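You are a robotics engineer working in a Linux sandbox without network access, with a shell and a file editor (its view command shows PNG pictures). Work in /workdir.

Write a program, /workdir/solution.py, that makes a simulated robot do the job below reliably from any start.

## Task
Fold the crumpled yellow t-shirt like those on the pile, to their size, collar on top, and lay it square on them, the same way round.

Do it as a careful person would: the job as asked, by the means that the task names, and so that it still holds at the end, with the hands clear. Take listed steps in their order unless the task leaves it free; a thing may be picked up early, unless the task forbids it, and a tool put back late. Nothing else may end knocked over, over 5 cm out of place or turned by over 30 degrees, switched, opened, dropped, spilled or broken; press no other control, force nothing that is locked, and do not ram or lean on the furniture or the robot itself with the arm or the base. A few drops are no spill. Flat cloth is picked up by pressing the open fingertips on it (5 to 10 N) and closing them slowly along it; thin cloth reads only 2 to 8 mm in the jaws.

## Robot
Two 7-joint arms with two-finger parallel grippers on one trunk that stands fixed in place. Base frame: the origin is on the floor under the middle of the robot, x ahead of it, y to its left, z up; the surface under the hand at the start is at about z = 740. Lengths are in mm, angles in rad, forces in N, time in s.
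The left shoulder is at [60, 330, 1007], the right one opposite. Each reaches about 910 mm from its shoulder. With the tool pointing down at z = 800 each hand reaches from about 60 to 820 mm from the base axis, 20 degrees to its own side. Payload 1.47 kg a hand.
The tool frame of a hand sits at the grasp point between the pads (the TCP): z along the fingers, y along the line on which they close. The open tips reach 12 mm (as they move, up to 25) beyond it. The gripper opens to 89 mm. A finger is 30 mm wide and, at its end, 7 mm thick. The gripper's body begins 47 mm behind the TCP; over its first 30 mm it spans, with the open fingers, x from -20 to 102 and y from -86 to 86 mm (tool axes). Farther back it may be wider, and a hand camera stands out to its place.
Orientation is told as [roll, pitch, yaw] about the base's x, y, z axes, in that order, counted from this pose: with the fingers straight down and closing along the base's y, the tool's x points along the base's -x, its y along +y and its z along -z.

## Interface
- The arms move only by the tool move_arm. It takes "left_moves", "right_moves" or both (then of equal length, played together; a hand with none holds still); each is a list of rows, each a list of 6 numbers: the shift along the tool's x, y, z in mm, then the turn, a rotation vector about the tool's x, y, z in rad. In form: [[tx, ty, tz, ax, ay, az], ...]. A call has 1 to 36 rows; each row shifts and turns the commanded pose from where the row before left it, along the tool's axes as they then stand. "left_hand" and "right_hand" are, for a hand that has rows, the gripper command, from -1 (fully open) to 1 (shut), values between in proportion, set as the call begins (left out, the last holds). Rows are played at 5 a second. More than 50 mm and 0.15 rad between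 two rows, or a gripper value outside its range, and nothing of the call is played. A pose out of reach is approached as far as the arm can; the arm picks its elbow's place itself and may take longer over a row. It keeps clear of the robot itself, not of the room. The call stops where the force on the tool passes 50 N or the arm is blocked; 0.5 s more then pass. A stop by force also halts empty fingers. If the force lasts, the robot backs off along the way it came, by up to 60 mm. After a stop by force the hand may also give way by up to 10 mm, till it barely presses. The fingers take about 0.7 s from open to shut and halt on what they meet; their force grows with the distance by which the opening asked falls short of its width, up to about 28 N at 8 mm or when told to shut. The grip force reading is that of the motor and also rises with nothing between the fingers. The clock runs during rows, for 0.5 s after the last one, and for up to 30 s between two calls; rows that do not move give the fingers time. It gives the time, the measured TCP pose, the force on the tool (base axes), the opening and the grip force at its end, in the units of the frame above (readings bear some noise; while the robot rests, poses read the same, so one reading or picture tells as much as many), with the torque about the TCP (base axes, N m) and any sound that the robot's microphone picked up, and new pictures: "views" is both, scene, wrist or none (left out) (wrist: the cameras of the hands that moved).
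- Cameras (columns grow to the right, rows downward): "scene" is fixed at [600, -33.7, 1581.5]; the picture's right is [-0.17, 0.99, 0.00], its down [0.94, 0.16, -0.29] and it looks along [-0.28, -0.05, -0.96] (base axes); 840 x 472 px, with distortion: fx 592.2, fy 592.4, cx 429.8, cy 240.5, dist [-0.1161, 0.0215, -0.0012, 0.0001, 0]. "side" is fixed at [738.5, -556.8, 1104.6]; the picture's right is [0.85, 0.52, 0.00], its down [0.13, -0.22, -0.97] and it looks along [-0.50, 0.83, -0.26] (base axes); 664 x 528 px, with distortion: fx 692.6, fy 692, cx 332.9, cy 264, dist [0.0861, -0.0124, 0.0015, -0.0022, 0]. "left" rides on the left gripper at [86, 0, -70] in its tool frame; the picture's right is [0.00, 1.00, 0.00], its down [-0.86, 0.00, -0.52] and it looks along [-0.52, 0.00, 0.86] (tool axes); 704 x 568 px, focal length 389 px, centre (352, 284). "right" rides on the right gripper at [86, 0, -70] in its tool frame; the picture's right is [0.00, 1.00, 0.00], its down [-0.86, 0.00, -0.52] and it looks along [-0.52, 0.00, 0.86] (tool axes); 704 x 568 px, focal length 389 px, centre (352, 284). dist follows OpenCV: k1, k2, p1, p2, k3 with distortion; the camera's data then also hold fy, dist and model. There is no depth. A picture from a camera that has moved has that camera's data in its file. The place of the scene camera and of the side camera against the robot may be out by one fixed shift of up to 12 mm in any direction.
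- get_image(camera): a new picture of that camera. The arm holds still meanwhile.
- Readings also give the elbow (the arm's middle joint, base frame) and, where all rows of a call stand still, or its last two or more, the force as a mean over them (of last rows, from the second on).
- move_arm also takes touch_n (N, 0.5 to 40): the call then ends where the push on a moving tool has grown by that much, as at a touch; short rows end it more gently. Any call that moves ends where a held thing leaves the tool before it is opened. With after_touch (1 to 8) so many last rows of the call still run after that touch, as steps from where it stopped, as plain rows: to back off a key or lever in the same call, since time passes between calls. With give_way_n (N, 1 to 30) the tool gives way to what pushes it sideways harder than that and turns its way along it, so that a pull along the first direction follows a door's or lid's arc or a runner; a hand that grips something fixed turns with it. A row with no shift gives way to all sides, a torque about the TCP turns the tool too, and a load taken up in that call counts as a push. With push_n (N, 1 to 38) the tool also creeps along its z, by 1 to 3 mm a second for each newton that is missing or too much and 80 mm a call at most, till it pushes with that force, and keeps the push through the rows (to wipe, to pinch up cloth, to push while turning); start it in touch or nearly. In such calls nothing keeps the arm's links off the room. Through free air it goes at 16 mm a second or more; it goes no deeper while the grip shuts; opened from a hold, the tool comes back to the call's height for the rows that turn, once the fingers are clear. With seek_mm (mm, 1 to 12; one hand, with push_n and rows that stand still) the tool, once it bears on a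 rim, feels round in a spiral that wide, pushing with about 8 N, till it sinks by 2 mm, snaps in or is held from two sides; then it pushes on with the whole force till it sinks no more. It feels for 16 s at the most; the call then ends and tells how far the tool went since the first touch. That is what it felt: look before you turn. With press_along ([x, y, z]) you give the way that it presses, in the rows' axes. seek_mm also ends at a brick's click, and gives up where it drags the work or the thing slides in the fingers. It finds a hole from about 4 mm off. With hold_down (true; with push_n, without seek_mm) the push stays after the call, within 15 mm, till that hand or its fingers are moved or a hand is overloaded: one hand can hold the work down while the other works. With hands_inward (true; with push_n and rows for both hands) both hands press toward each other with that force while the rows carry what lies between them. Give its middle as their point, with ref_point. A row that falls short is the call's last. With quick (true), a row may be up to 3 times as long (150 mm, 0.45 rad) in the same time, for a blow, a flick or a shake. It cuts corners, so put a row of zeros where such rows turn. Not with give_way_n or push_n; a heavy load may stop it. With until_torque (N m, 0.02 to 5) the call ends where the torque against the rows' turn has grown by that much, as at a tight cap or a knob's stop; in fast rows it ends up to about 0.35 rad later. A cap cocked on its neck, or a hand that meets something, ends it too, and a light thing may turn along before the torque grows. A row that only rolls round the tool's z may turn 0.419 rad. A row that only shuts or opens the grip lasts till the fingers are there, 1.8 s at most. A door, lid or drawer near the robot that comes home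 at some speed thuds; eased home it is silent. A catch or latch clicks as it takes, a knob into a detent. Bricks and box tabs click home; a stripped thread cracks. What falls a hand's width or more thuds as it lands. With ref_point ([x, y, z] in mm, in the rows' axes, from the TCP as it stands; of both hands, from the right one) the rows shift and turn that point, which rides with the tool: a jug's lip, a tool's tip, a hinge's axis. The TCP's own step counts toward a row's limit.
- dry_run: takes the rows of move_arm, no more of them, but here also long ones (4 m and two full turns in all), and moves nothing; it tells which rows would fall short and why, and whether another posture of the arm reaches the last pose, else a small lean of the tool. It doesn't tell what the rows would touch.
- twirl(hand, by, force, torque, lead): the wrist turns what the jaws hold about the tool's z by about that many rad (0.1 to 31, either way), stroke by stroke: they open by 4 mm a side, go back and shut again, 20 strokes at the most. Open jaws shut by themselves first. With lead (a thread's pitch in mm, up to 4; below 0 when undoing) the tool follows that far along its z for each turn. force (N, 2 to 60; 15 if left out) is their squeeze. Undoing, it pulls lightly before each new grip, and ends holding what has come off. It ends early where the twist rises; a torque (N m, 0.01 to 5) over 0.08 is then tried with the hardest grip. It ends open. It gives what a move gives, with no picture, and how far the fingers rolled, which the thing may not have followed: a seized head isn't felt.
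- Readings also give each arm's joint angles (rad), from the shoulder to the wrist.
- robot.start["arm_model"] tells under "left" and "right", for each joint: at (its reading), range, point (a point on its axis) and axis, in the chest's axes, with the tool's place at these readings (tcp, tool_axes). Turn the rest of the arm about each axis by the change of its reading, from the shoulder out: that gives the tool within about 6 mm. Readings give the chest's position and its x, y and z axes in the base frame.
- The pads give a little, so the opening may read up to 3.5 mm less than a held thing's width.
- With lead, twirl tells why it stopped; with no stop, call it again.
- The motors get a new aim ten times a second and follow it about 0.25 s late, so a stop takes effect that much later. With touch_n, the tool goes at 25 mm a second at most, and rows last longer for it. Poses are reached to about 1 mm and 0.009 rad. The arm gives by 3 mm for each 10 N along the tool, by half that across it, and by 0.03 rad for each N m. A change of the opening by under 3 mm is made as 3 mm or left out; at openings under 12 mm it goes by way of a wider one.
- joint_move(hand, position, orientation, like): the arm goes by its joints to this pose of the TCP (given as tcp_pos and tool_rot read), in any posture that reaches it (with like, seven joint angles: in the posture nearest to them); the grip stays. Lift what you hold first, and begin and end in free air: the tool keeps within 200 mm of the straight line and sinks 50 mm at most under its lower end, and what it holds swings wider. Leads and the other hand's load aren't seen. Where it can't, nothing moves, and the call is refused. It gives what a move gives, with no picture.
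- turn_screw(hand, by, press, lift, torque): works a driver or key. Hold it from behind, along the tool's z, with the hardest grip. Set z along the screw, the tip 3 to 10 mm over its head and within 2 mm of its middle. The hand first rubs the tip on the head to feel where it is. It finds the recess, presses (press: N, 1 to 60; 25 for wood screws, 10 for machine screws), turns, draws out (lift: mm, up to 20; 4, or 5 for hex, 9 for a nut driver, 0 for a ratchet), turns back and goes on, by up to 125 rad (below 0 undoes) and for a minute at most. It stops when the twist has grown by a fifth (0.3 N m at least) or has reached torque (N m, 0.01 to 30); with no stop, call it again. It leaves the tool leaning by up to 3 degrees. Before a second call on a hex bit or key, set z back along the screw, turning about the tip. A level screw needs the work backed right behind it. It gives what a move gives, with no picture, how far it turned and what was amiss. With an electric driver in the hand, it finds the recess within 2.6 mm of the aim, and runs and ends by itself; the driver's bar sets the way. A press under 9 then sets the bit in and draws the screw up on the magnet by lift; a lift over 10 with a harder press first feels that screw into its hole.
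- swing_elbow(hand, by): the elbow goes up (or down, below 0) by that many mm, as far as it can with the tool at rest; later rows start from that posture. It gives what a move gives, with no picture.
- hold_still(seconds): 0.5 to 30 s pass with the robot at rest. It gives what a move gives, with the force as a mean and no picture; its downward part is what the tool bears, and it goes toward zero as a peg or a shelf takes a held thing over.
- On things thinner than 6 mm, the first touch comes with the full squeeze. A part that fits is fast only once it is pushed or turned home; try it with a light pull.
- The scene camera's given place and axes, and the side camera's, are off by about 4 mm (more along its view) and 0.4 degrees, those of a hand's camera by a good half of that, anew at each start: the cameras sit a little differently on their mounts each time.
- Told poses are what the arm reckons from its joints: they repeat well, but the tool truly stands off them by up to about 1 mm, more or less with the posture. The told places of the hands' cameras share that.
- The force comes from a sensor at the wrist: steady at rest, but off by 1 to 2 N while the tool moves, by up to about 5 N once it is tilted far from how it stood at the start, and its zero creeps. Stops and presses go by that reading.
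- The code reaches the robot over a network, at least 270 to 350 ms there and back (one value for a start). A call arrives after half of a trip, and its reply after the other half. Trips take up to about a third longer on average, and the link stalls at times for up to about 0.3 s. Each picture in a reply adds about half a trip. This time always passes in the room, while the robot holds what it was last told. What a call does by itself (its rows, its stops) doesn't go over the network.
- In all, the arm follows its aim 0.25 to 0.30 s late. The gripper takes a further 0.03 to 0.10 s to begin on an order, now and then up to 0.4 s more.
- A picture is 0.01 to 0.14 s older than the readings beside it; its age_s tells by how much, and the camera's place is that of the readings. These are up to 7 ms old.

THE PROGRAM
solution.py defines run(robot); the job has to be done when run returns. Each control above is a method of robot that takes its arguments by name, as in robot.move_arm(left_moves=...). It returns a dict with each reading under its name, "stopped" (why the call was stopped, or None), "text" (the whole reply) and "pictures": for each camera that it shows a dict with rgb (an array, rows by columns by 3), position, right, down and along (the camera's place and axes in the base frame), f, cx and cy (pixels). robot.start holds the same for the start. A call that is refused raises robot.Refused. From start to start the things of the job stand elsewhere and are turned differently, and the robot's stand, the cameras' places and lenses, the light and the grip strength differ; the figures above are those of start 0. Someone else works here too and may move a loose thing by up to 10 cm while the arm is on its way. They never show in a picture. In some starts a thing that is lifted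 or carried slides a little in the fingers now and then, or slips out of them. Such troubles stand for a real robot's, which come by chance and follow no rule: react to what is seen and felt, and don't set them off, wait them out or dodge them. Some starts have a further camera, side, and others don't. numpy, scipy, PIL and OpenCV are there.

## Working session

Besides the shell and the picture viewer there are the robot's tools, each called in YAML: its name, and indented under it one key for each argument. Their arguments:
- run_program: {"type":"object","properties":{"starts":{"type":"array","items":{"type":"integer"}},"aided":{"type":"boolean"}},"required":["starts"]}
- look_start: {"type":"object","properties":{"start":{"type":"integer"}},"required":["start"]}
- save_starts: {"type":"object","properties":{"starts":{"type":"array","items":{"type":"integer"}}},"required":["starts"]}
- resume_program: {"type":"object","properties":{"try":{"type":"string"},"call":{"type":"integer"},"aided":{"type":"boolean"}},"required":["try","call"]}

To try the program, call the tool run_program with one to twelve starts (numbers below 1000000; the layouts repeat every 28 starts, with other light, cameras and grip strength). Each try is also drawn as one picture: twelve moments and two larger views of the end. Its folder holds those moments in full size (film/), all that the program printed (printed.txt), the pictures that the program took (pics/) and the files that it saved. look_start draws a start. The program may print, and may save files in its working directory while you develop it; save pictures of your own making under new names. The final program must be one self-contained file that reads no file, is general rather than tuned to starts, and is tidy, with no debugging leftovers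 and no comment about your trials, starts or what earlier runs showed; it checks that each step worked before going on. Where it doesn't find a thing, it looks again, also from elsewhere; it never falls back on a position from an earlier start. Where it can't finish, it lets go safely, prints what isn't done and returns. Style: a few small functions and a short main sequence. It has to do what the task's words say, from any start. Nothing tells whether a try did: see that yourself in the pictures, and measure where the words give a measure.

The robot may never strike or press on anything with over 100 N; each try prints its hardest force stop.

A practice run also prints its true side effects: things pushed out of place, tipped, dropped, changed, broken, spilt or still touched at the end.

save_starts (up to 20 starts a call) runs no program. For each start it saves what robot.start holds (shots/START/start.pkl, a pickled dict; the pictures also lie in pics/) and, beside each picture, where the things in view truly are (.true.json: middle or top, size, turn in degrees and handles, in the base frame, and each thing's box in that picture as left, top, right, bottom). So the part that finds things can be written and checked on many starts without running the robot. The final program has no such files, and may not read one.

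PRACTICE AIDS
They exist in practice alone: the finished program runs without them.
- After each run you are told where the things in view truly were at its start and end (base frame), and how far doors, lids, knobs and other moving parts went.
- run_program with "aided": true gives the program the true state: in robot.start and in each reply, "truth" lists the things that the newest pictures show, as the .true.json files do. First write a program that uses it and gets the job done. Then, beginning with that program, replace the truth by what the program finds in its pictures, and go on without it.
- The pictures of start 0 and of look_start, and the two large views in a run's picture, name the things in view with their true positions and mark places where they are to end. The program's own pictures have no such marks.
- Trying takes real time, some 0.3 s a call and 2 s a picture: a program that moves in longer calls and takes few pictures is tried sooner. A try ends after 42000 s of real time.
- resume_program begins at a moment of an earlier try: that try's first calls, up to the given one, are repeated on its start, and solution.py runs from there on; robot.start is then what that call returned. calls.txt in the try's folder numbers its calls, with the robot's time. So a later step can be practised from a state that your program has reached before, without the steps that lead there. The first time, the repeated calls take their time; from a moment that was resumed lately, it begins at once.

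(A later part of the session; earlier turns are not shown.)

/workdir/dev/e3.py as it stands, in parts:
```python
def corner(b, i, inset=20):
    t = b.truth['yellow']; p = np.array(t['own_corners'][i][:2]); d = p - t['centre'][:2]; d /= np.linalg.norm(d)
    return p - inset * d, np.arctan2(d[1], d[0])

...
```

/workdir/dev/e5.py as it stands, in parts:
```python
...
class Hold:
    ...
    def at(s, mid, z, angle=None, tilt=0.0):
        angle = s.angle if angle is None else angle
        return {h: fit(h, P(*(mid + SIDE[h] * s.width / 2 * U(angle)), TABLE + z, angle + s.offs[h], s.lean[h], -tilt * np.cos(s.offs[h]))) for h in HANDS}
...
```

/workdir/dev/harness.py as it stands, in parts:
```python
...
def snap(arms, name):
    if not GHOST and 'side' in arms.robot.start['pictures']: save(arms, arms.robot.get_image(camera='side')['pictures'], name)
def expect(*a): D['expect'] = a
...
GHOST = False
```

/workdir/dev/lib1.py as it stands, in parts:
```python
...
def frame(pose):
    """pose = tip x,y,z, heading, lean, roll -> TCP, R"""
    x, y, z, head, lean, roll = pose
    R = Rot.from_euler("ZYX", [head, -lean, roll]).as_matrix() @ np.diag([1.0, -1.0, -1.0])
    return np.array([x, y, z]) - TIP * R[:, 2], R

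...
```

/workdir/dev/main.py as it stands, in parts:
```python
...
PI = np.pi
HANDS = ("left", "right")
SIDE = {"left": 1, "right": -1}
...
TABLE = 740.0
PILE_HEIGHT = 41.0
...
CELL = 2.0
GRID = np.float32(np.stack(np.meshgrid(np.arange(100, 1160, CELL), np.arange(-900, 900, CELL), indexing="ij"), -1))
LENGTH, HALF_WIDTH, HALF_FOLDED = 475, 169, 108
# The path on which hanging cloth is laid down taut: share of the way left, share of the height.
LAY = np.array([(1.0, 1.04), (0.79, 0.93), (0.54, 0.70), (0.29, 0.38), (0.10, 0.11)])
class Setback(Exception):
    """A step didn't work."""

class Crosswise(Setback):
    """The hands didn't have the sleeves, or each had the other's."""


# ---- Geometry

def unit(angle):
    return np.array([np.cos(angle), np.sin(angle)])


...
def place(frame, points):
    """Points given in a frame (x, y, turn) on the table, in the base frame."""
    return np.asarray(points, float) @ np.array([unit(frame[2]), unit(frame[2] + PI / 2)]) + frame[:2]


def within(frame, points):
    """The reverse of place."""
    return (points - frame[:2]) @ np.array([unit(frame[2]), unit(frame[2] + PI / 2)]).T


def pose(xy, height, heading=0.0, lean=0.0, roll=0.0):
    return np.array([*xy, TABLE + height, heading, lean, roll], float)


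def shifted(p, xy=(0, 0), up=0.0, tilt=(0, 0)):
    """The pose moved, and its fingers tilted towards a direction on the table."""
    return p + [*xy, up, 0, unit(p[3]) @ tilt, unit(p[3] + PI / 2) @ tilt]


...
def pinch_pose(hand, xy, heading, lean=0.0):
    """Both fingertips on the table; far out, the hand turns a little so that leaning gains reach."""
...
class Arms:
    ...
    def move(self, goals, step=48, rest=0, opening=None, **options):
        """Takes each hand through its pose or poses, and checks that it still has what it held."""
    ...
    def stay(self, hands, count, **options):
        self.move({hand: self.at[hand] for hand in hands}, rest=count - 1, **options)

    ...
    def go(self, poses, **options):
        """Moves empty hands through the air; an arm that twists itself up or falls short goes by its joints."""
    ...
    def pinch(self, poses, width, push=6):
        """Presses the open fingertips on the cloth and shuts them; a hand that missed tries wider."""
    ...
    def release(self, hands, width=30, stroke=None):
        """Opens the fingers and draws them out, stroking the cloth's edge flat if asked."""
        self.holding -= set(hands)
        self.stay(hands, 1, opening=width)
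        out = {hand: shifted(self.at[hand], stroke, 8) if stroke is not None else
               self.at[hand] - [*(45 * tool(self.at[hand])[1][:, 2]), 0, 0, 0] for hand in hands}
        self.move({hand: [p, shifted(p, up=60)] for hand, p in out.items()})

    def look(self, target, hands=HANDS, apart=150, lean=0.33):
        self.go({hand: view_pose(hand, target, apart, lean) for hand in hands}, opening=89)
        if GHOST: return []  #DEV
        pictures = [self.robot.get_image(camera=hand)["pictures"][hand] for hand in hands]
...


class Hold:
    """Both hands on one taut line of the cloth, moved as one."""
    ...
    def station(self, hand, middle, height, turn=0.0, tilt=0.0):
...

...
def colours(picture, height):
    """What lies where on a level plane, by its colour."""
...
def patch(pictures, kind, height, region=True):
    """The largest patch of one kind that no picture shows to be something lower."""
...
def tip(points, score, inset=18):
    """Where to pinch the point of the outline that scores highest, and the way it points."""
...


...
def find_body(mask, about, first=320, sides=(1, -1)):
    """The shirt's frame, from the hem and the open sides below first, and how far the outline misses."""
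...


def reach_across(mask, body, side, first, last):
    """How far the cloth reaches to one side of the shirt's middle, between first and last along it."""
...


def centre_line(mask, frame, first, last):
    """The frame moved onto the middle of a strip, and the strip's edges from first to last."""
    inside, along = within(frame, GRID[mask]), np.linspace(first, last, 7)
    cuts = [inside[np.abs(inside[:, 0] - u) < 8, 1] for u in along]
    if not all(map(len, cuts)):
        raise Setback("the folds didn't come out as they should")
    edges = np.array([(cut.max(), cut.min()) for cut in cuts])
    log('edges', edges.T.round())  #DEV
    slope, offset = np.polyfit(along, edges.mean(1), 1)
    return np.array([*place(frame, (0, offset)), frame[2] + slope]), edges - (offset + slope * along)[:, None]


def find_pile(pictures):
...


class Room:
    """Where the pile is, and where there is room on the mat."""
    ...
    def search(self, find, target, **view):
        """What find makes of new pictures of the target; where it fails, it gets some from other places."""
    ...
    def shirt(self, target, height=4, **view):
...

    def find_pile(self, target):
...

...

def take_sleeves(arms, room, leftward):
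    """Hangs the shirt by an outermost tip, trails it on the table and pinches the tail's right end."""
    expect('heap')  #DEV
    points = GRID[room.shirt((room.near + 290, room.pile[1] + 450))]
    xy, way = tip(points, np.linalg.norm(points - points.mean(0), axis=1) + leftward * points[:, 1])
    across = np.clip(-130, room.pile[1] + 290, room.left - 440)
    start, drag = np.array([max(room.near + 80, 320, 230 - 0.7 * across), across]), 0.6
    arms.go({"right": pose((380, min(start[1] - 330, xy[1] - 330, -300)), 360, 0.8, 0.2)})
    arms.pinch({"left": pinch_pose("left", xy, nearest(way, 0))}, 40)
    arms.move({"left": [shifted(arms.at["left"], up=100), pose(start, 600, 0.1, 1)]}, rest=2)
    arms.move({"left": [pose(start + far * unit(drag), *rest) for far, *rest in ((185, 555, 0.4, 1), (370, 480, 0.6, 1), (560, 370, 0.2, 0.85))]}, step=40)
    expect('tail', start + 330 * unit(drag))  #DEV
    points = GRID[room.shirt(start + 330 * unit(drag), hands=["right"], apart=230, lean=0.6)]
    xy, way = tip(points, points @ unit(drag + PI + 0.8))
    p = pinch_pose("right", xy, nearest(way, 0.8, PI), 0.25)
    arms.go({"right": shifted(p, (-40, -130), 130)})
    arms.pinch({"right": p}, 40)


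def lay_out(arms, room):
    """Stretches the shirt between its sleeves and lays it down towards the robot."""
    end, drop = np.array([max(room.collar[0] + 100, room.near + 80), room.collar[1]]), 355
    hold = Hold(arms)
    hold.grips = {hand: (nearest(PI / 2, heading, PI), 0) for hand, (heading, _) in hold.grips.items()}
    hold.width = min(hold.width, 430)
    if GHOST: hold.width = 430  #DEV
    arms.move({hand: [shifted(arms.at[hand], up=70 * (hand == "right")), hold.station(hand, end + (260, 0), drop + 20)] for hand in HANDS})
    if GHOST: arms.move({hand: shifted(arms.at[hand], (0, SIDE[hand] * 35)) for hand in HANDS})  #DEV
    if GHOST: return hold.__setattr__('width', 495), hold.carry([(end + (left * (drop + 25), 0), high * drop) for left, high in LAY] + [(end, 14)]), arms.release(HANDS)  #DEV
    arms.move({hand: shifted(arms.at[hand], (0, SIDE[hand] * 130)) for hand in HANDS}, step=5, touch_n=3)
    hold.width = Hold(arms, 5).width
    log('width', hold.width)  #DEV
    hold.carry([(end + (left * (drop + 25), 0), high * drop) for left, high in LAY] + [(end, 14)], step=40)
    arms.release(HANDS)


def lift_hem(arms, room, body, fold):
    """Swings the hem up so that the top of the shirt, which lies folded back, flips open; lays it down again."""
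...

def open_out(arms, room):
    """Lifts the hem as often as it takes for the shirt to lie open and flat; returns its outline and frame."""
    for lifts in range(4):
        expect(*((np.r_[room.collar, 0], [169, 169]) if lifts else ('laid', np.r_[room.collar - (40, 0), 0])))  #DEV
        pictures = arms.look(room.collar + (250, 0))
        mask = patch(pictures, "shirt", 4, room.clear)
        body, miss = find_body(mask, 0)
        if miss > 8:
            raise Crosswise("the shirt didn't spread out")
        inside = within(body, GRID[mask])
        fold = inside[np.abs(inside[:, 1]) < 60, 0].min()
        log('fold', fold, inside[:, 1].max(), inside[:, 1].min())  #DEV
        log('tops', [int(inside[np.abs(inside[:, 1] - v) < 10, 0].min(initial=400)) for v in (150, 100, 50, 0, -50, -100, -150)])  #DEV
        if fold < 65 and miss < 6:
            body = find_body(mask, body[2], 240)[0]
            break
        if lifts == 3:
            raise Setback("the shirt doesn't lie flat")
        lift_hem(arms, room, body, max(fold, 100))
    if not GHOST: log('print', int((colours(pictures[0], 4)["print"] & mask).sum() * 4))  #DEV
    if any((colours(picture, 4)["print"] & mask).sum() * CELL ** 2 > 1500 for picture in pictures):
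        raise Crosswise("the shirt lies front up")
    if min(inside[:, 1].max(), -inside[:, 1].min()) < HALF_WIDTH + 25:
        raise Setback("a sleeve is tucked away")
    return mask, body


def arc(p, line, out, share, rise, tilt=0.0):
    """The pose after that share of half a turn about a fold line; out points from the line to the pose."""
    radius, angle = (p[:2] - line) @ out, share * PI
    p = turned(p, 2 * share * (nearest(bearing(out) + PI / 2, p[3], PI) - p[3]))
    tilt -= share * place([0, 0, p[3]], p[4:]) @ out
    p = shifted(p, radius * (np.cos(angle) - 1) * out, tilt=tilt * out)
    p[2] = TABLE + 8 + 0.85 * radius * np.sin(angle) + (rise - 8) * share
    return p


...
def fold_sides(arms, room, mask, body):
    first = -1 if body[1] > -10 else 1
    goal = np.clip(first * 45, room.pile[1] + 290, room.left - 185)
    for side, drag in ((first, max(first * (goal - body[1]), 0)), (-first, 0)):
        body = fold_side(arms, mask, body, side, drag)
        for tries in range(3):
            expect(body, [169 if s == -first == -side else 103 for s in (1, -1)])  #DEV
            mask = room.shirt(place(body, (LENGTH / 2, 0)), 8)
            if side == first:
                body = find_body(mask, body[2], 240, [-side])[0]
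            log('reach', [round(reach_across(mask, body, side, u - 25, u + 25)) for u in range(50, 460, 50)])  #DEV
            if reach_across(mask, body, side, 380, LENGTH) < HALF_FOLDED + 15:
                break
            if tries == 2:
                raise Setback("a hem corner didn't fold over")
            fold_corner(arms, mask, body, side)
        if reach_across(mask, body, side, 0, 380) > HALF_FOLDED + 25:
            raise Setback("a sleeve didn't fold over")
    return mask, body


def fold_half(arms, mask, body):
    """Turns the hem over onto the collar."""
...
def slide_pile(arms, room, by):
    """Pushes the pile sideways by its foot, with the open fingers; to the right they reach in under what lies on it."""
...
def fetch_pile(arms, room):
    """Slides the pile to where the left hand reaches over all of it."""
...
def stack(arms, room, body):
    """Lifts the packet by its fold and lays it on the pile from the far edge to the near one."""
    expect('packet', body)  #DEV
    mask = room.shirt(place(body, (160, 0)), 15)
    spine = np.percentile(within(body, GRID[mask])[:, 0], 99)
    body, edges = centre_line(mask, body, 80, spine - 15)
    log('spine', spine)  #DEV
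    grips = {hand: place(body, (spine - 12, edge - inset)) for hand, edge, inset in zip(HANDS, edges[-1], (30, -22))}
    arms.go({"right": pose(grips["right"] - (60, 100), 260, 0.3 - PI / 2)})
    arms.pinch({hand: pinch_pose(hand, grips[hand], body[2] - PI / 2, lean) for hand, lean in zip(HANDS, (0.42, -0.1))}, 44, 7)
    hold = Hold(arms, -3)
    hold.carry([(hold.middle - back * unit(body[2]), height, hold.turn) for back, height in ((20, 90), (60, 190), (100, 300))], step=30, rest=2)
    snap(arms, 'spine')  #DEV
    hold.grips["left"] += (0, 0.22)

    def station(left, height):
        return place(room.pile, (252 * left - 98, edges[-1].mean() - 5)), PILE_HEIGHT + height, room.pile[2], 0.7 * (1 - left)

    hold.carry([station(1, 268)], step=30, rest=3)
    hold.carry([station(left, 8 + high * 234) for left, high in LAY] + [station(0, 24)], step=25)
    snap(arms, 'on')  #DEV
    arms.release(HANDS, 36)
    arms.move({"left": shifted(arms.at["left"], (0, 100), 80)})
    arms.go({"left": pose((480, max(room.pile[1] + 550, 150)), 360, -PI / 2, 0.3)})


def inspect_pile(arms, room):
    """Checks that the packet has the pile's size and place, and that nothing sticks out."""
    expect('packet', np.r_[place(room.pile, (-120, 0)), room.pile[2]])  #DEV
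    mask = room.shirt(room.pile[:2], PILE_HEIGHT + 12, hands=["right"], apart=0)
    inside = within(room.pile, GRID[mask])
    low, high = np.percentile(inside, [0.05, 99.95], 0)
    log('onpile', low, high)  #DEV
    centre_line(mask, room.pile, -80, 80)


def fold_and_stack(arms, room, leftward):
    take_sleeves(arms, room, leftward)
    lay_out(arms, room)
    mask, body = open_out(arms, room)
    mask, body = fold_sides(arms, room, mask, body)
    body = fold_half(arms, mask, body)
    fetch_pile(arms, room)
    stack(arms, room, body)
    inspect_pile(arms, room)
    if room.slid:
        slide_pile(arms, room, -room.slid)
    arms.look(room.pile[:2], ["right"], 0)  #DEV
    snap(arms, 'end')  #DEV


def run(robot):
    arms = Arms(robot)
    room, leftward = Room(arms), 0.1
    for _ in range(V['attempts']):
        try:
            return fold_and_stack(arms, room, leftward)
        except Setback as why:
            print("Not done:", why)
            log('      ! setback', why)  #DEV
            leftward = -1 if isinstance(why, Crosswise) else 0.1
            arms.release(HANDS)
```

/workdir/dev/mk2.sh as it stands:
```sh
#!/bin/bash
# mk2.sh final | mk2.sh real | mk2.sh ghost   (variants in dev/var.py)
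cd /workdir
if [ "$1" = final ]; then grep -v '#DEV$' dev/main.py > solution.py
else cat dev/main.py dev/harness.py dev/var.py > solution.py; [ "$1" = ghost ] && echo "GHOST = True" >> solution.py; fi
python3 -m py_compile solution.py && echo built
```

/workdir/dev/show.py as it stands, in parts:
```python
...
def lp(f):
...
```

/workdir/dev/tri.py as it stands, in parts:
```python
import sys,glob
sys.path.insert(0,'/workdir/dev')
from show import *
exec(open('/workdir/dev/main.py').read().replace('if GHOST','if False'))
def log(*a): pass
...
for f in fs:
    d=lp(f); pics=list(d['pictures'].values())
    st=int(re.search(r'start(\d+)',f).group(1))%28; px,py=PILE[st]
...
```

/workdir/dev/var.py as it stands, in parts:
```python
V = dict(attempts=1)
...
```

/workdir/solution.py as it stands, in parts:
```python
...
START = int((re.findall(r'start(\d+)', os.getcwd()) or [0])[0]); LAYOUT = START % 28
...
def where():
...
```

View /tmp/a.png

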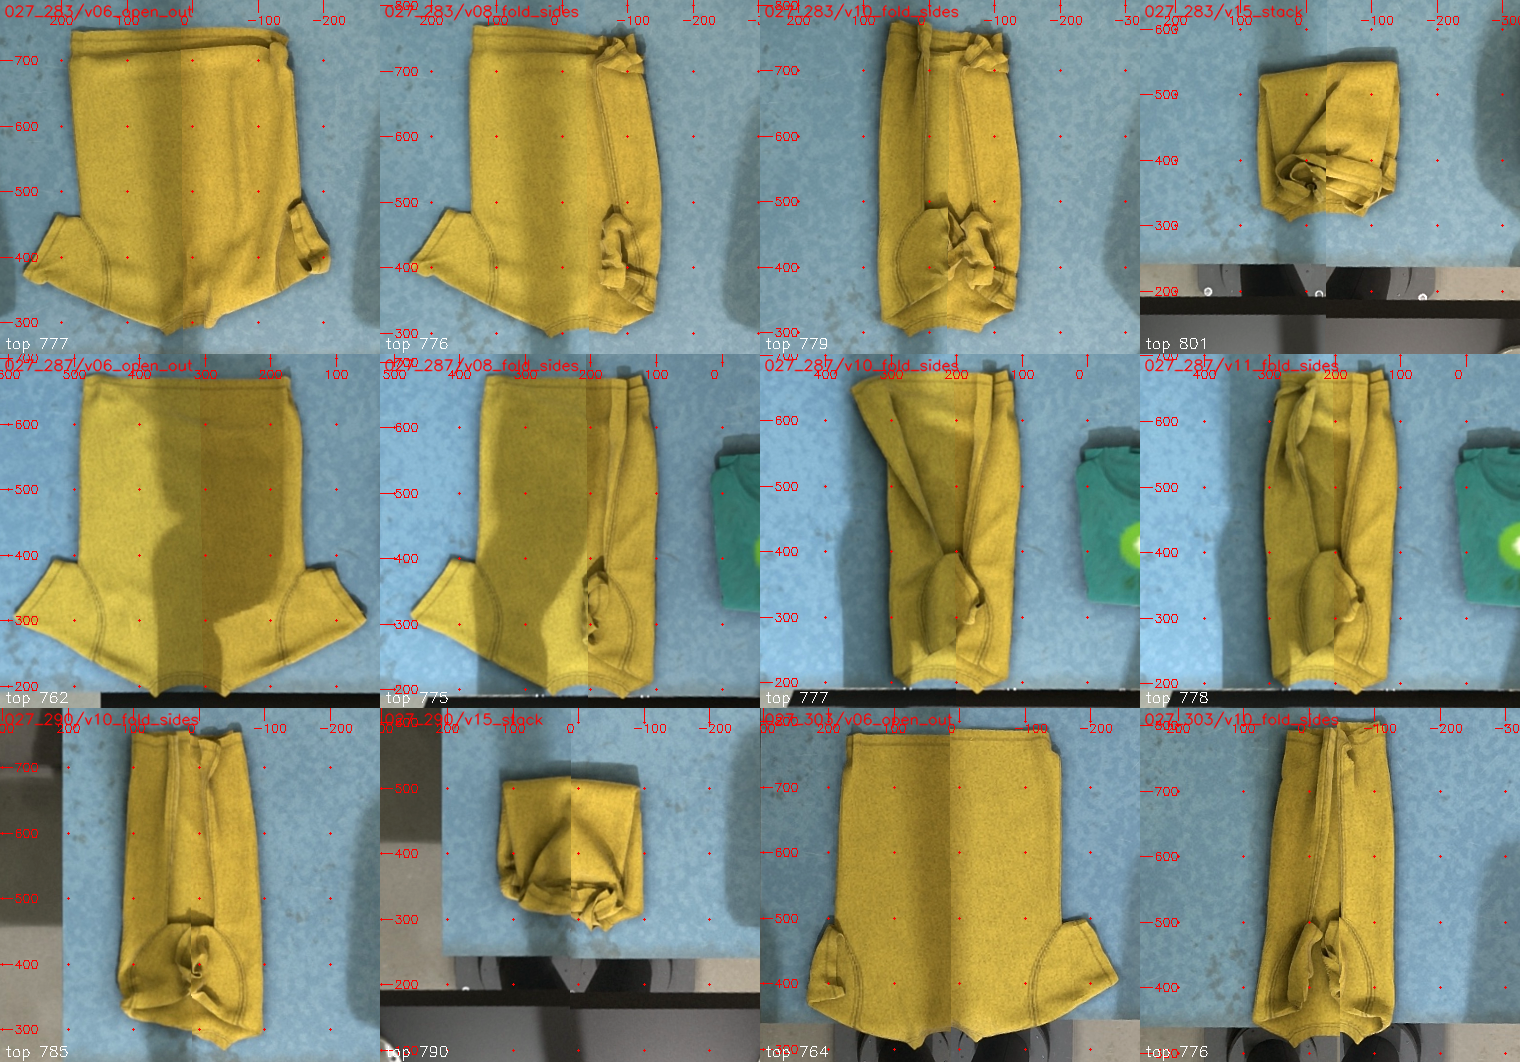

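```bash
cd /workdir && cp dev/main.py dev/main_027.py
python3 - <<'EOF'
s=open('dev/main.py').read()
def sub(a,b):
    global s
    assert s.count(a)==1,a
    s=s.replace(a,b)
def cut(a,b,new):
    global s
    s=s[:s.index(a)]+new+(s[s.index(b):] if b else '')
sub('''LENGTH, HALF_WIDTH, HALF_FOLDED = 475, 169, 108
''','''# The shirt's pattern, along it from the collar and across it from the middle, and half the size of a folded one.
LENGTH, HALF_WIDTH, SHOULDER = 475, 169, ((-10, 50), (10, 100), (36, 150))
HALF_FOLDED = np.array([122, 108])
''')
cut('class Crosswise(','# ---- Geometry','''class FrontUp(Setback):
    """The shirt lies with the wrong side up."""


class Untidy(Setback):
    """The shirt is on the pile, but not as it should be."""


''')
sub('''def centre_line(''','''def top_edge(mask, body, at):
    """How far below the collar's place the cloth begins, at that distance from the shirt's middle."""
    along, across = within(body, GRID[mask]).T
    return np.min(along[np.abs(across - at) < 10], initial=LENGTH)


def centre_line(''')
sub('''def take_sleeves(arms, room, leftward):''','''def take_sleeves(arms, room, bias):''')
sub('''    xy, way = tip(points, np.linalg.norm(points - points.mean(0), axis=1) + leftward * points[:, 1])
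''','''    points = points[(points[:, 0] > room.near + 20) & (points[:, 1] > room.pile[1] + 160)]
    if not len(points):
        raise Untidy("the shirt lies in a heap on the pile")
    xy, way = tip(points, np.linalg.norm(points - points.mean(0), axis=1) + points @ bias)
''')
sub('''    xy, way = tip(points, points @ unit(drag + PI + 0.8))''','''    xy, way = tip(points, points @ unit(drag + PI + V['tail']))''')
sub('''def lay_out(''','''def retake_sleeves(arms, mask):
    """Pinches both sleeves of a shirt that was laid by a sleeve and a hem corner: one lies far out, one at the other end."""
    points = GRID[mask]
    centred = points - (0, (points[:, 1].min() + points[:, 1].max()) / 2)
    side = max((1, -1), key=lambda side: np.max(centred @ (1, 0.7 * side)))
    tips = [tip(points, points @ towards) for towards in ((1, 0.7 * side), (-0.5, -side))]
    arms.pinch({hand: pinch_pose(hand, xy, way) for hand, (xy, way) in zip(HANDS[::side], tips)}, 40)


def lay_out(''')
cut('def open_out(','def arc(','''def survey(arms, room):
    """The spread shirt's outline, its frame, how far its hem misses the pattern, and whether its print shows."""
    def find(pictures):
        mask = patch(pictures, "shirt", 4, room.clear)
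        return mask, *find_body(mask, 0), any((colours(p, 4)["print"] & mask).sum() * CELL ** 2 > 1500 for p in pictures)

    return room.search(find, room.collar + (250, 0))


def open_out(arms, room, leeway):
    """Lays the shirt out by its sleeves and lifts its hem till it lies flat, back up; returns its outline and frame."""
    lay_out(arms, room)
    expect('laid', np.r_[room.collar - (40, 0), 0])  #DEV
    mask, body, miss, _ = survey(arms, room)
    if miss > 8:
        retake_sleeves(arms, mask)
        lay_out(arms, room)
        mask, body, miss, _ = survey(arms, room)
    for _ in range(2):
        if miss > 8:
            raise Setback("the shirt didn't spread out")
        log('fold', top_edge(mask, body, 50), top_edge(mask, body, -50))  #DEV
        lift_hem(arms, room, body, np.clip(min(top_edge(mask, body, at) for at in (50, -50)), 100, 200))
        expect(np.r_[room.collar, 0], [169, 169])  #DEV
        mask, body, miss, printed = survey(arms, room)
        tuck = max(top_edge(mask, body, side * across) - along for along, across in SHOULDER for side in (1, -1))
        sleeve = min(reach_across(mask, body, side, 0, 280) for side in (1, -1))
        log('tops', [int(top_edge(mask, body, v)) for v in (150, 100, 50, 0, -50, -100, -150)], int(tuck), int(sleeve), printed)  #DEV
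        if printed and tuck < 70:
            raise FrontUp("the shirt lies front up")
        if V.pop('again', 0): continue  #DEV
        if miss < 6 and tuck < leeway and sleeve > HALF_WIDTH + 25:
            return mask, find_body(mask, body[2], 240)[0]
    raise Setback("the shirt doesn't lie flat")


''')
s=s.replace('HALF_FOLDED + 15','HALF_FOLDED[1] + 15').replace('HALF_FOLDED + 25','HALF_FOLDED[1] + 25')
sub('''(252 * left - 98, edges[-1].mean() - 5)), PILE_HEIGHT + height, room.pile[2], 0.7 * (1 - left)''','''(V['span'] * left - 98, edges[-1].mean() - 5)), PILE_HEIGHT + height, room.pile[2], V['tilt'] * (1 - left)''')
sub('''[station(left, 8 + high * 234) for left, high in LAY] + [station(0, 24)]''','''[station(left, max(8 + high * 234, V['low'] + 8)) for left, high in LAY] + [station(0, V['low'])]''')
cut('def inspect_pile(',None,'''def inspect_pile(arms, room):
    """Checks that the packet has the pile's size and place, and that nothing sticks out."""
    expect('packet', np.r_[place(room.pile, (-120, 0)), room.pile[2]])  #DEV
    inside = within(room.pile, GRID[room.shirt(room.pile[:2], PILE_HEIGHT + 12, hands=["right"], apart=0)])
    outer, bulk = (np.percentile(inside, [share, 100 - share], 0) * [[-1], [1]] for share in (0.05, 3))
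    over, sticking = outer - HALF_FOLDED, outer - bulk - 0.06 * HALF_FOLDED
    log('onpile', over.ravel().round(), sticking.ravel().round())  #DEV
    if max(np.abs(over).max(), np.abs(over.sum(0)).max()) > 25 or sticking.max() > 15:
        raise Untidy("the shirt doesn't lie square on the pile")


def return_pile(arms, room):
    if room.slid:
        slide_pile(arms, room, -room.slid)


def let_go(arms, room):
    """Frees the hands; a shirt that is held up is first trailed down onto the mat."""
    held = [hand for hand in arms.holding if arms.read[hand + "_opening"] > 0.5 and arms.at[hand][2] > TABLE + 30][:1]
    free, middle, arms.holding = [hand for hand in HANDS if hand not in held], room.collar + (200, 0), set()
    arms.release(free)
    for hand, other in zip(held, free):
        aside = SIDE[other] * max(SIDE[other] * middle[1] + 480, SIDE[other] * arms.at[other][1] + 100)
        arms.go({other: pose((400, aside), 360, 0, 0.2)})
        arms.move({hand: [shifted(arms.at[hand], up=max(TABLE + 300 - arms.at[hand][2], 0)),
                          pose(middle + (0, 150), 420, 0, 0.6), pose(middle - (0, 130), 50, 0, 0.2)]}, step=40)
        arms.release([hand])


def take_off(arms, room):
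    """Takes the shirt off the pile, for another go."""
    arms.pinch({"right": shifted(pinch_pose("right", place(room.pile, (60, 0)), 0), up=PILE_HEIGHT + 25)}, 30)
    let_go(arms, room)


def fold_and_stack(arms, room, bias, leeway):
    take_sleeves(arms, room, bias)
    mask, body = open_out(arms, room, leeway)
    mask, body = fold_sides(arms, room, mask, body)
    body = fold_half(arms, mask, body)
    fetch_pile(arms, room)
    stack(arms, room, body)
    inspect_pile(arms, room)


def run(robot):
    arms, setback = Arms(robot), None
    try:
        room = Room(arms)
    except Setback as why:
        return print("Not done, nothing was touched:", why)
    for attempt in range(V['attempts']):
        try:
            if isinstance(setback, Untidy):
                take_off(arms, room)
            bias = (0, 0.1) if not setback else (-0.5, -1 if isinstance(setback, FrontUp) else 1)
            fold_and_stack(arms, room, bias, leeway=25 if attempt < 2 else 60)
            setback = None
        except Setback as why:
            log('      ! setback', why)  #DEV
            setback = why
            let_go(arms, room)
        return_pile(arms, room)
        if not setback:
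            break
    arms.look(room.pile[:2], ["right"], 0)  #DEV
    snap(arms, 'end')  #DEV
    print(f"Not done: {setback}." if setback else "The shirt lies folded on the pile.")
''')
open('dev/main.py','w').write(s)
EOF
cat > dev/verdict.py <<'EOF'
import sys,glob
sys.path.insert(0,'/workdir/dev')
from show import *
exec(open('/workdir/dev/main.py').read().replace('if GHOST','if False'))
def log(*a): pass
for f in sys.argv[1:]:
    d=lp(f); pics=list(d['pictures'].values()); dirn=os.path.dirname(f)
    pile=find_pile(list(lp(sorted(g for g in glob.glob(dirn+'/v*find_pile.pkl') if g<f)[-1])['pictures'].values()))
    inside=within(pile,GRID[patch(pics,'shirt',53,GRID[...,1]>pile[1]-200)])
    outer, bulk = (np.percentile(inside, [share, 100 - share], 0) * [[-1], [1]] for share in (0.05, 3))
    over, sticking = outer - HALF_FOLDED, outer - bulk - 0.06 * HALF_FOLDED
    print(dirn[5:],over.ravel().round().astype(int),over.sum(0).round().astype(int),sticking.ravel().round().astype(int),round(len(inside)*4/np.prod(outer.sum(0)),2))
EOF
python3 dev/verdict.py runs/027_*/v*inspect_pile.pkl runs/025_*/v*inspect_pile.pkl runs/023_*/v*inspect_pile.pkl
```

```text
027_start283 [ 5 -3 -1 15] [ 4 12] [7 2 9 8] 0.89
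027_start285 [  7   1 -15  -5] [-8 -4] [ 1 10 11  6] 0.87
027_start287 [ 2  1  1 -8] [ 3 -7] [2 6 3 3] 0.93
027_start290 [  0   5 -12   4] [-12   9] [2 4 7 6] 0.91
027_start292 [  6   0 -11 -10] [ -5 -10] [1 4 5 4] 0.92
027_start294 [ 1  1 -5 -3] [-4 -2] [2 5 6 5] 0.92
027_start295 [ 8 -8 -5  4] [ 3 -4] [5 3 7 6] 0.91
027_start299 [ 3 -2 -1 -7] [ 1 -9] [4 5 7 2] 0.92
027_start301 [  3   7  -1 -15] [ 2 -8] [3 8 3 4] 0.92
027_start302 [  4  -4  -2 -12] [  2 -16] [3 2 5 2] 0.95
027_start303 [-5  3 -1 -1] [-6  2] [ 1 10  3  4] 0.92
025_start0 [ 1  2 -5  0] [-4  2] [1 4 7 4] 0.93
025_start10 [-9 19  4 20] [-6 40] [ 1  3  9 11] 0.9
025_start12 [  6   1 -12  19] [-6 20] [ 3  4  7 14] 0.88
025_start13 [ 1 -3 -3 -1] [-2 -4] [3 6 5 4] 0.91
025_start14 [ 10  -5 -20  -7] [-10 -12] [1 2 9 2] 0.93
025_start2 [ 6 -5 -8  3] [-2 -2] [ 3  6 11  6] 0.89
025_start21 [  1  -1   0 -13] [  1 -14] [3 8 4 3] 0.91
025_start23 [ 4 -2 -7 -4] [-3 -6] [5 7 7 2] 0.89
025_start27 [-4  9  0 13] [-4 22] [5 5 4 4] 0.93
025_start3 [ 5 -8 -9 -4] [ -4 -12] [1 4 7 2] 0.93
025_start5 [ 8 15 -5 10] [ 3 25] [ 3  7 13  7] 0.87
025_start7 [ 6 15 -4  1] [ 2 16] [3 8 9 8] 0.89
023_start0 [ 7 -4 -5 -2] [ 2 -6] [3 4 7 4] 0.92
023_start10 [ 2 -3 -4 -4] [-2 -7] [2 1 7 6] 0.93
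023_start12 [ 9 -3 -3 18] [ 6 15] [ 5  8  7 13] 0.86
023_start13 [-2 11  8 23] [ 6 34] [5 8 5 8] 0.9
023_start14 [ 14  -7 -22 -17] [ -8 -24] [1 4 5 2] 0.93
023_start2 [10 17 -6 11] [ 4 28] [ 7 14  7  8] 0.86
023_start21 [-1  3 -1 -3] [-2  0] [3 4 5 6] 0.92
023_start23 [ 8 13  0 25] [ 8 38] [ 5  8  7 16] 0.85
023_start27 [ 4 19  4 27] [ 8 46] [ 3 12  7 10] 0.88
023_start3 [8 1 2 8] [10  9] [2 3 8 7] 0.91
023_start5 [ 6 -2 -1 10] [5 8] [3 4 8 8] 0.91
```

```bash
cd /workdir && cat > dev/var.py <<'EOF'
PLAN = {313: 'flat', 318: 'flat', 315: 'flat', 335: 'tail', 320: 'tail', 308: 'strip', 312: 'pile', 329: 'pile', 309: 'wrong', 317: 'slip1', 321: 'slip2', 326: 'again'}
FORCE = PLAN.get(START, ''); K = list(PLAN).index(START) if START in PLAN else 0
V = dict(attempts=4, tail=0.8, force=FORCE, **[dict(span=252, low=32, tilt=0.7), dict(span=264, low=32, tilt=0.7), dict(span=264, low=26, tilt=0.85)][K % 3])
GHOSTS = {}
def once(name):
    hit = V['force'] == name
    if hit: V['force'] = ''; log('      ! forced', name)
    return hit
if FORCE == 'again': V['again'] = 1
_take, _open, _sides, _inspect, _carry = take_sleeves, open_out, fold_sides, inspect_pile, Hold.carry
def take_sleeves(arms, room, bias):
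    V['tail'] = -0.5 if once('tail') else 0.8
    _take(arms, room, bias)
def open_out(*a):
    r = _open(*a)
    if once('flat'): raise Setback('forced')
    if once('wrong'): raise FrontUp('forced')
    return r
def fold_sides(*a):
    r = _sides(*a)
    if once('strip'): raise Setback('forced')
    return r
def inspect_pile(*a):
    _inspect(*a)
    if once('pile'): raise Untidy('forced')
def carry(self, stations, **kw):
    w = where()
    if 'lay_out' in w and once('slip1'): self.arms.stay(['right'], 2, opening=30); self.arms.stay(['right'], 2, opening=0)
    if 'stack' in w and len(stations) > 4 and once('slip2'): self.arms.stay(['left'], 2, opening=30); self.arms.stay(['left'], 2, opening=0)
    _carry(self, stations, **kw)
Hold.carry = carry
EOF
dev/mk2.sh real; python3 -c "print([s%28 for s in (313,318,315,335,320,308,312,329,309,317,321,326)])"; python3 -m pyflakes solution.py 2>/dev/null | head; sed -n '/^def let_go/,/^def take_off/p' dev/main.py
```

```text
built
[5, 10, 7, 27, 12, 0, 4, 21, 1, 9, 13, 18]
def let_go(arms, room):
    """Frees the hands; a shirt that is held up is first trailed down onto the mat."""
    held = [hand for hand in arms.holding if arms.read[hand + "_opening"] > 0.5 and arms.at[hand][2] > TABLE + 30][:1]
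    free, middle, arms.holding = [hand for hand in HANDS if hand not in held], room.collar + (200, 0), set()
    arms.release(free)
    for hand, other in zip(held, free):
        aside = SIDE[other] * max(SIDE[other] * middle[1] + 480, SIDE[other] * arms.at[other][1] + 100)
        arms.go({other: pose((400, aside), 360, 0, 0.2)})
        arms.move({hand: [shifted(arms.at[hand], up=max(TABLE + 300 - arms.at[hand][2], 0)),
                          pose(middle + (0, 150), 420, 0, 0.6), pose(middle - (0, 130), 50, 0, 0.2)]}, step=40)
        arms.release([hand])


def take_off(arms, room):
```

run_program:
  starts: [313,318,315,335,320,308,312,329,309,317,321,326]
  aided: true

```text
start 313: the program ran to its end; ended at 548 s after 214 calls; force stops 0; side effects: none; picture: runs/028_start313/film.png
truly, at the start (base frame, mm): yellow t-shirt middle [496.0, 166.0, 766.0], its own corners (two of the hem, then the upper outer ends) [[440.0, 145.0, 746.0], [469.0, 191.0, 742.0], [505.0, 132.0, 741.0], [501.0, 312.0, 747.0]], the middle of its top edge [538.0, 202.0, 742.0], 20% lying open; folded teal t-shirt middle [491.0, -338.0, 771.0], turned -89.0 degrees; folded grey t-shirt middle [489.0, -346.0, 750.0], turned -91.0 degrees
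truly, at the end (base frame, mm): yellow t-shirt middle [513.0, 55.0, 746.0], its own corners (two of the hem, then the upper outer ends) [[376.0, -148.0, 746.0], [565.0, -193.0, 742.0], [614.0, 79.0, 743.0], [368.0, 260.0, 756.0]], the middle of its top edge [586.0, 246.0, 742.0], 75% lying open
Not done: the shirt didn't spread out.

start 318: the program ran to its end; ended at 531 s after 207 calls; force stops 0; side effects: none; picture: runs/028_start318/film.png
truly, at the start (base frame, mm): yellow t-shirt middle [554.0, -242.0, 766.0], its own corners (two of the hem, then the upper outer ends) [[500.0, -268.0, 746.0], [524.0, -219.0, 742.0], [565.0, -275.0, 741.0], [545.0, -96.0, 747.0]], the middle of its top edge [592.0, -201.0, 742.0], 20% lying open; folded teal t-shirt middle [491.0, -638.0, 771.0], turned -89.0 degrees; folded grey t-shirt middle [489.0, -646.0, 750.0], turned -91.0 degrees
truly, at the end (base frame, mm): yellow t-shirt middle [483.0, -638.0, 797.0], its own corners (two of the hem, then the upper outer ends) [[585.0, -591.0, 787.0], [579.0, -662.0, 791.0], [554.0, -678.0, 808.0], [525.0, -593.0, 800.0]], the middle of its top edge [602.0, -623.0, 783.0], 28% lying open; folded teal t-shirt middle [500.0, -630.0, 771.0], turned -89.0 degrees
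The shirt lies folded on the pile.

start 315: the program ran to its end; ended at 455 s after 175 calls; force stops 0; side effects: none; picture: runs/028_start315/film.png
truly, at the start (base frame, mm): yellow t-shirt middle [487.0, 427.0, 766.0], its own corners (two of the hem, then the upper outer ends) [[428.0, 420.0, 746.0], [467.0, 458.0, 742.0], [487.0, 392.0, 741.0], [527.0, 568.0, 747.0]], the middle of its top edge [537.0, 453.0, 742.0], 20% lying open; folded teal t-shirt middle [441.0, -88.0, 771.0], turned -89.0 degrees; folded grey t-shirt middle [439.0, -96.0, 750.0], turned -91.0 degrees
truly, at the end (base frame, mm): yellow t-shirt middle [449.0, -93.0, 801.0], its own corners (two of the hem, then the upper outer ends) [[536.0, -13.0, 783.0], [529.0, -124.0, 786.0], [489.0, -99.0, 795.0], [453.0, -133.0, 790.0]], the middle of its top edge [572.0, -87.0, 766.0], 25% lying open
The shirt lies folded on the pile.

start 335: the program ran to its end; ended at 342 s after 139 calls; force stops 0; side effects: none; picture: runs/028_start335/film.png
truly, at the start (base frame, mm): yellow t-shirt middle [645.0, 217.0, 766.0], its own corners (two of the hem, then the upper outer ends) [[591.0, 192.0, 746.0], [615.0, 240.0, 742.0], [656.0, 184.0, 741.0], [638.0, 363.0, 747.0]], the middle of its top edge [684.0, 257.0, 742.0], 21% lying open; folded teal t-shirt middle [641.0, -288.0, 771.0], turned -89.0 degrees; folded grey t-shirt middle [639.0, -296.0, 750.0], turned -91.0 degrees
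truly, at the end (base frame, mm): yellow t-shirt middle [633.0, -291.0, 797.0], its own corners (two of the hem, then the upper outer ends) [[703.0, -257.0, 796.0], [716.0, -334.0, 791.0], [689.0, -298.0, 790.0], [679.0, -266.0, 804.0]], the middle of its top edge [767.0, -293.0, 776.0], 30% lying open; folded teal t-shirt middle [641.0, -288.0, 771.0], turned -89.0 degrees
The shirt lies folded on the pile.

start 320: the program ran to its end; ended at 302 s after 123 calls; force stops 0; side effects: none; picture: runs/028_start320/film.png
truly, at the start (base frame, mm): yellow t-shirt middle [484.0, 50.0, 766.0], its own corners (two of the hem, then the upper outer ends) [[433.0, 19.0, 746.0], [452.0, 69.0, 742.0], [499.0, 18.0, 741.0], [461.0, 194.0, 747.0]], the middle of its top edge [518.0, 94.0, 742.0], 20% lying open; folded teal t-shirt middle [441.0, -338.0, 771.0], turned -89.0 degrees; folded grey t-shirt middle [439.0, -346.0, 750.0], turned -91.0 degrees
truly, at the end (base frame, mm): yellow t-shirt middle [424.0, -338.0, 800.0], its own corners (two of the hem, then the upper outer ends) [[510.0, -291.0, 800.0], [514.0, -358.0, 788.0], [458.0, -379.0, 803.0], [462.0, -336.0, 791.0]], the middle of its top edge [546.0, -335.0, 783.0], 26% lying open
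The shirt lies folded on the pile.

start 308: the program ran to its end; ended at 571 s after 222 calls; force stops 1, the hardest at 57 N; side effects: none; picture: runs/028_start308/film.png
truly, at the start (base frame, mm): yellow t-shirt middle [562.0, -3.0, 766.0], its own corners (two of the hem, then the upper outer ends) [[510.0, -34.0, 746.0], [530.0, 16.0, 742.0], [576.0, -35.0, 741.0], [540.0, 141.0, 747.0]], the middle of its top edge [596.0, 40.0, 742.0], 20% lying open; folded teal t-shirt middle [491.0, -438.0, 771.0], turned -89.0 degrees; folded grey t-shirt middle [489.0, -446.0, 750.0], turned -91.0 degrees
truly, at the end (base frame, mm): yellow t-shirt middle [387.0, 24.0, 755.0], its own corners (two of the hem, then the upper outer ends) [[353.0, -133.0, 763.0], [373.0, -207.0, 759.0], [505.0, 12.0, 745.0], [459.0, 149.0, 741.0]], the middle of its top edge [373.0, 248.0, 756.0], 31% lying open
Not done: the shirt didn't spread out.

start 312: the program ran to its end; ended at 519 s after 206 calls; force stops 0; side effects: none; picture: runs/028_start312/film.png
truly, at the start (base frame, mm): yellow t-shirt middle [522.0, -3.0, 766.0], its own corners (two of the hem, then the upper outer ends) [[470.0, -31.0, 746.0], [492.0, 18.0, 742.0], [535.0, -35.0, 741.0], [507.0, 143.0, 747.0]], the middle of its top edge [559.0, 40.0, 742.0], 20% lying open; folded teal t-shirt middle [541.0, -488.0, 771.0], turned -89.0 degrees; folded grey t-shirt middle [539.0, -496.0, 750.0], turned -91.0 degrees
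truly, at the end (base frame, mm): yellow t-shirt middle [535.0, 24.0, 749.0], its own corners (two of the hem, then the upper outer ends) [[643.0, 265.0, 742.0], [369.0, 256.0, 743.0], [372.0, -124.0, 741.0], [713.0, -45.0, 741.0]], the middle of its top edge [545.0, -185.0, 743.0], 76% lying open; folded teal t-shirt middle [549.0, -483.0, 771.0], turned -89.0 degrees
Not done: the shirt didn't spread out.

start 329: the program ran to its end; ended at 637 s after 251 calls; force stops 0; side effects: none; picture: runs/028_start329/film.png
truly, at the start (base frame, mm): yellow t-shirt middle [472.0, 316.0, 766.0], its own corners (two of the hem, then the upper outer ends) [[420.0, 286.0, 746.0], [440.0, 336.0, 742.0], [486.0, 284.0, 741.0], [452.0, 460.0, 747.0]], the middle of its top edge [507.0, 359.0, 742.0], 20% lying open; folded teal t-shirt middle [441.0, -188.0, 771.0], turned -89.0 degrees; folded grey t-shirt middle [439.0, -196.0, 750.0], turned -91.0 degrees
truly, at the end (base frame, mm): yellow t-shirt middle [402.0, 185.0, 751.0], its own corners (two of the hem, then the upper outer ends) [[402.0, 39.0, 751.0], [295.0, -45.0, 744.0], [553.0, 75.0, 745.0], [329.0, 417.0, 755.0]], the middle of its top edge [502.0, 337.0, 742.0], 53% lying open
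Not done: the shirt didn't spread out.

start 309: the program ran to its end; ended at 723 s after 286 calls; force stops 0; side effects: none; picture: runs/028_start309/film.png
truly, at the start (base frame, mm): yellow t-shirt middle [471.0, 67.0, 766.0], its own corners (two of the hem, then the upper outer ends) [[419.0, 37.0, 746.0], [439.0, 87.0, 742.0], [485.0, 35.0, 741.0], [450.0, 211.0, 747.0]], the middle of its top edge [506.0, 110.0, 742.0], 20% lying open; folded teal t-shirt middle [491.0, -338.0, 771.0], turned -89.0 degrees; folded grey t-shirt middle [489.0, -346.0, 750.0], turned -91.0 degrees
truly, at the end (base frame, mm): yellow t-shirt middle [492.0, -341.0, 798.0], its own corners (two of the hem, then the upper outer ends) [[595.0, -282.0, 785.0], [606.0, -403.0, 788.0], [547.0, -337.0, 798.0], [508.0, -331.0, 794.0]], the middle of its top edge [605.0, -332.0, 783.0], 28% lying open
The shirt lies folded on the pile.

start 317: the program ran to its end; ended at 486 s after 180 calls; force stops 0; side effects: none; picture: runs/028_start317/film.png
truly, at the start (base frame, mm): yellow t-shirt middle [428.0, -56.0, 766.0], its own corners (two of the hem, then the upper outer ends) [[374.0, -81.0, 746.0], [398.0, -33.0, 742.0], [439.0, -89.0, 741.0], [420.0, 90.0, 747.0]], the middle of its top edge [466.0, -15.0, 742.0], 20% lying open
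truly, at the end (base frame, mm): yellow t-shirt middle [491.0, 37.0, 744.0], its own corners (two of the hem, then the upper outer ends) [[737.0, -122.0, 745.0], [734.0, 200.0, 745.0], [379.0, 273.0, 758.0], [373.0, -193.0, 741.0]], the middle of its top edge [272.0, 31.0, 742.0], 92% lying open
Not done: the shirt lies front up.

start 321: the program ran to its end; ended at 794 s after 319 calls; force stops 0; side effects: none; picture: runs/028_start321/film.png
truly, at the start (base frame, mm): yellow t-shirt middle [581.0, -29.0, 766.0], its own corners (two of the hem, then the upper outer ends) [[523.0, -45.0, 746.0], [555.0, -2.0, 742.0], [587.0, -63.0, 741.0], [596.0, 117.0, 747.0]], the middle of its top edge [625.0, 5.0, 742.0], 20% lying open
truly, at the end (base frame, mm): yellow t-shirt middle [604.0, -442.0, 794.0], its own corners (two of the hem, then the upper outer ends) [[739.0, -377.0, 781.0], [729.0, -508.0, 790.0], [626.0, -562.0, 756.0], [648.0, -418.0, 789.0]], the middle of its top edge [716.0, -438.0, 798.0], 29% lying open; folded teal t-shirt middle [609.0, -439.0, 771.0], turned -88.0 degrees
The shirt lies folded on the pile.

start 326: the program ran to its end; ended at 510 s after 187 calls; force stops 0; side effects: none; picture: runs/028_start326/film.png
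truly, at the start (base frame, mm): yellow t-shirt middle [572.0, -162.0, 766.0], its own corners (two of the hem, then the upper outer ends) [[512.0, -165.0, 746.0], [553.0, -130.0, 742.0], [569.0, -197.0, 741.0], [621.0, -25.0, 747.0]], the middle of its top edge [623.0, -140.0, 742.0], 20% lying open; folded teal t-shirt middle [491.0, -638.0, 771.0], turned -89.0 degrees; folded grey t-shirt middle [489.0, -646.0, 750.0], turned -91.0 degrees
truly, at the end (base frame, mm): yellow t-shirt middle [456.0, -39.0, 745.0], its own corners (two of the hem, then the upper outer ends) [[614.0, -242.0, 742.0], [356.0, -318.0, 746.0], [506.0, 3.0, 752.0], [563.0, 106.0, 741.0]], the middle of its top edge [392.0, 176.0, 742.0], 68% lying open; folded teal t-shirt middle [491.0, -638.0, 771.0], turned -89.0 degrees
Not done: the shirt didn't spread out.
```

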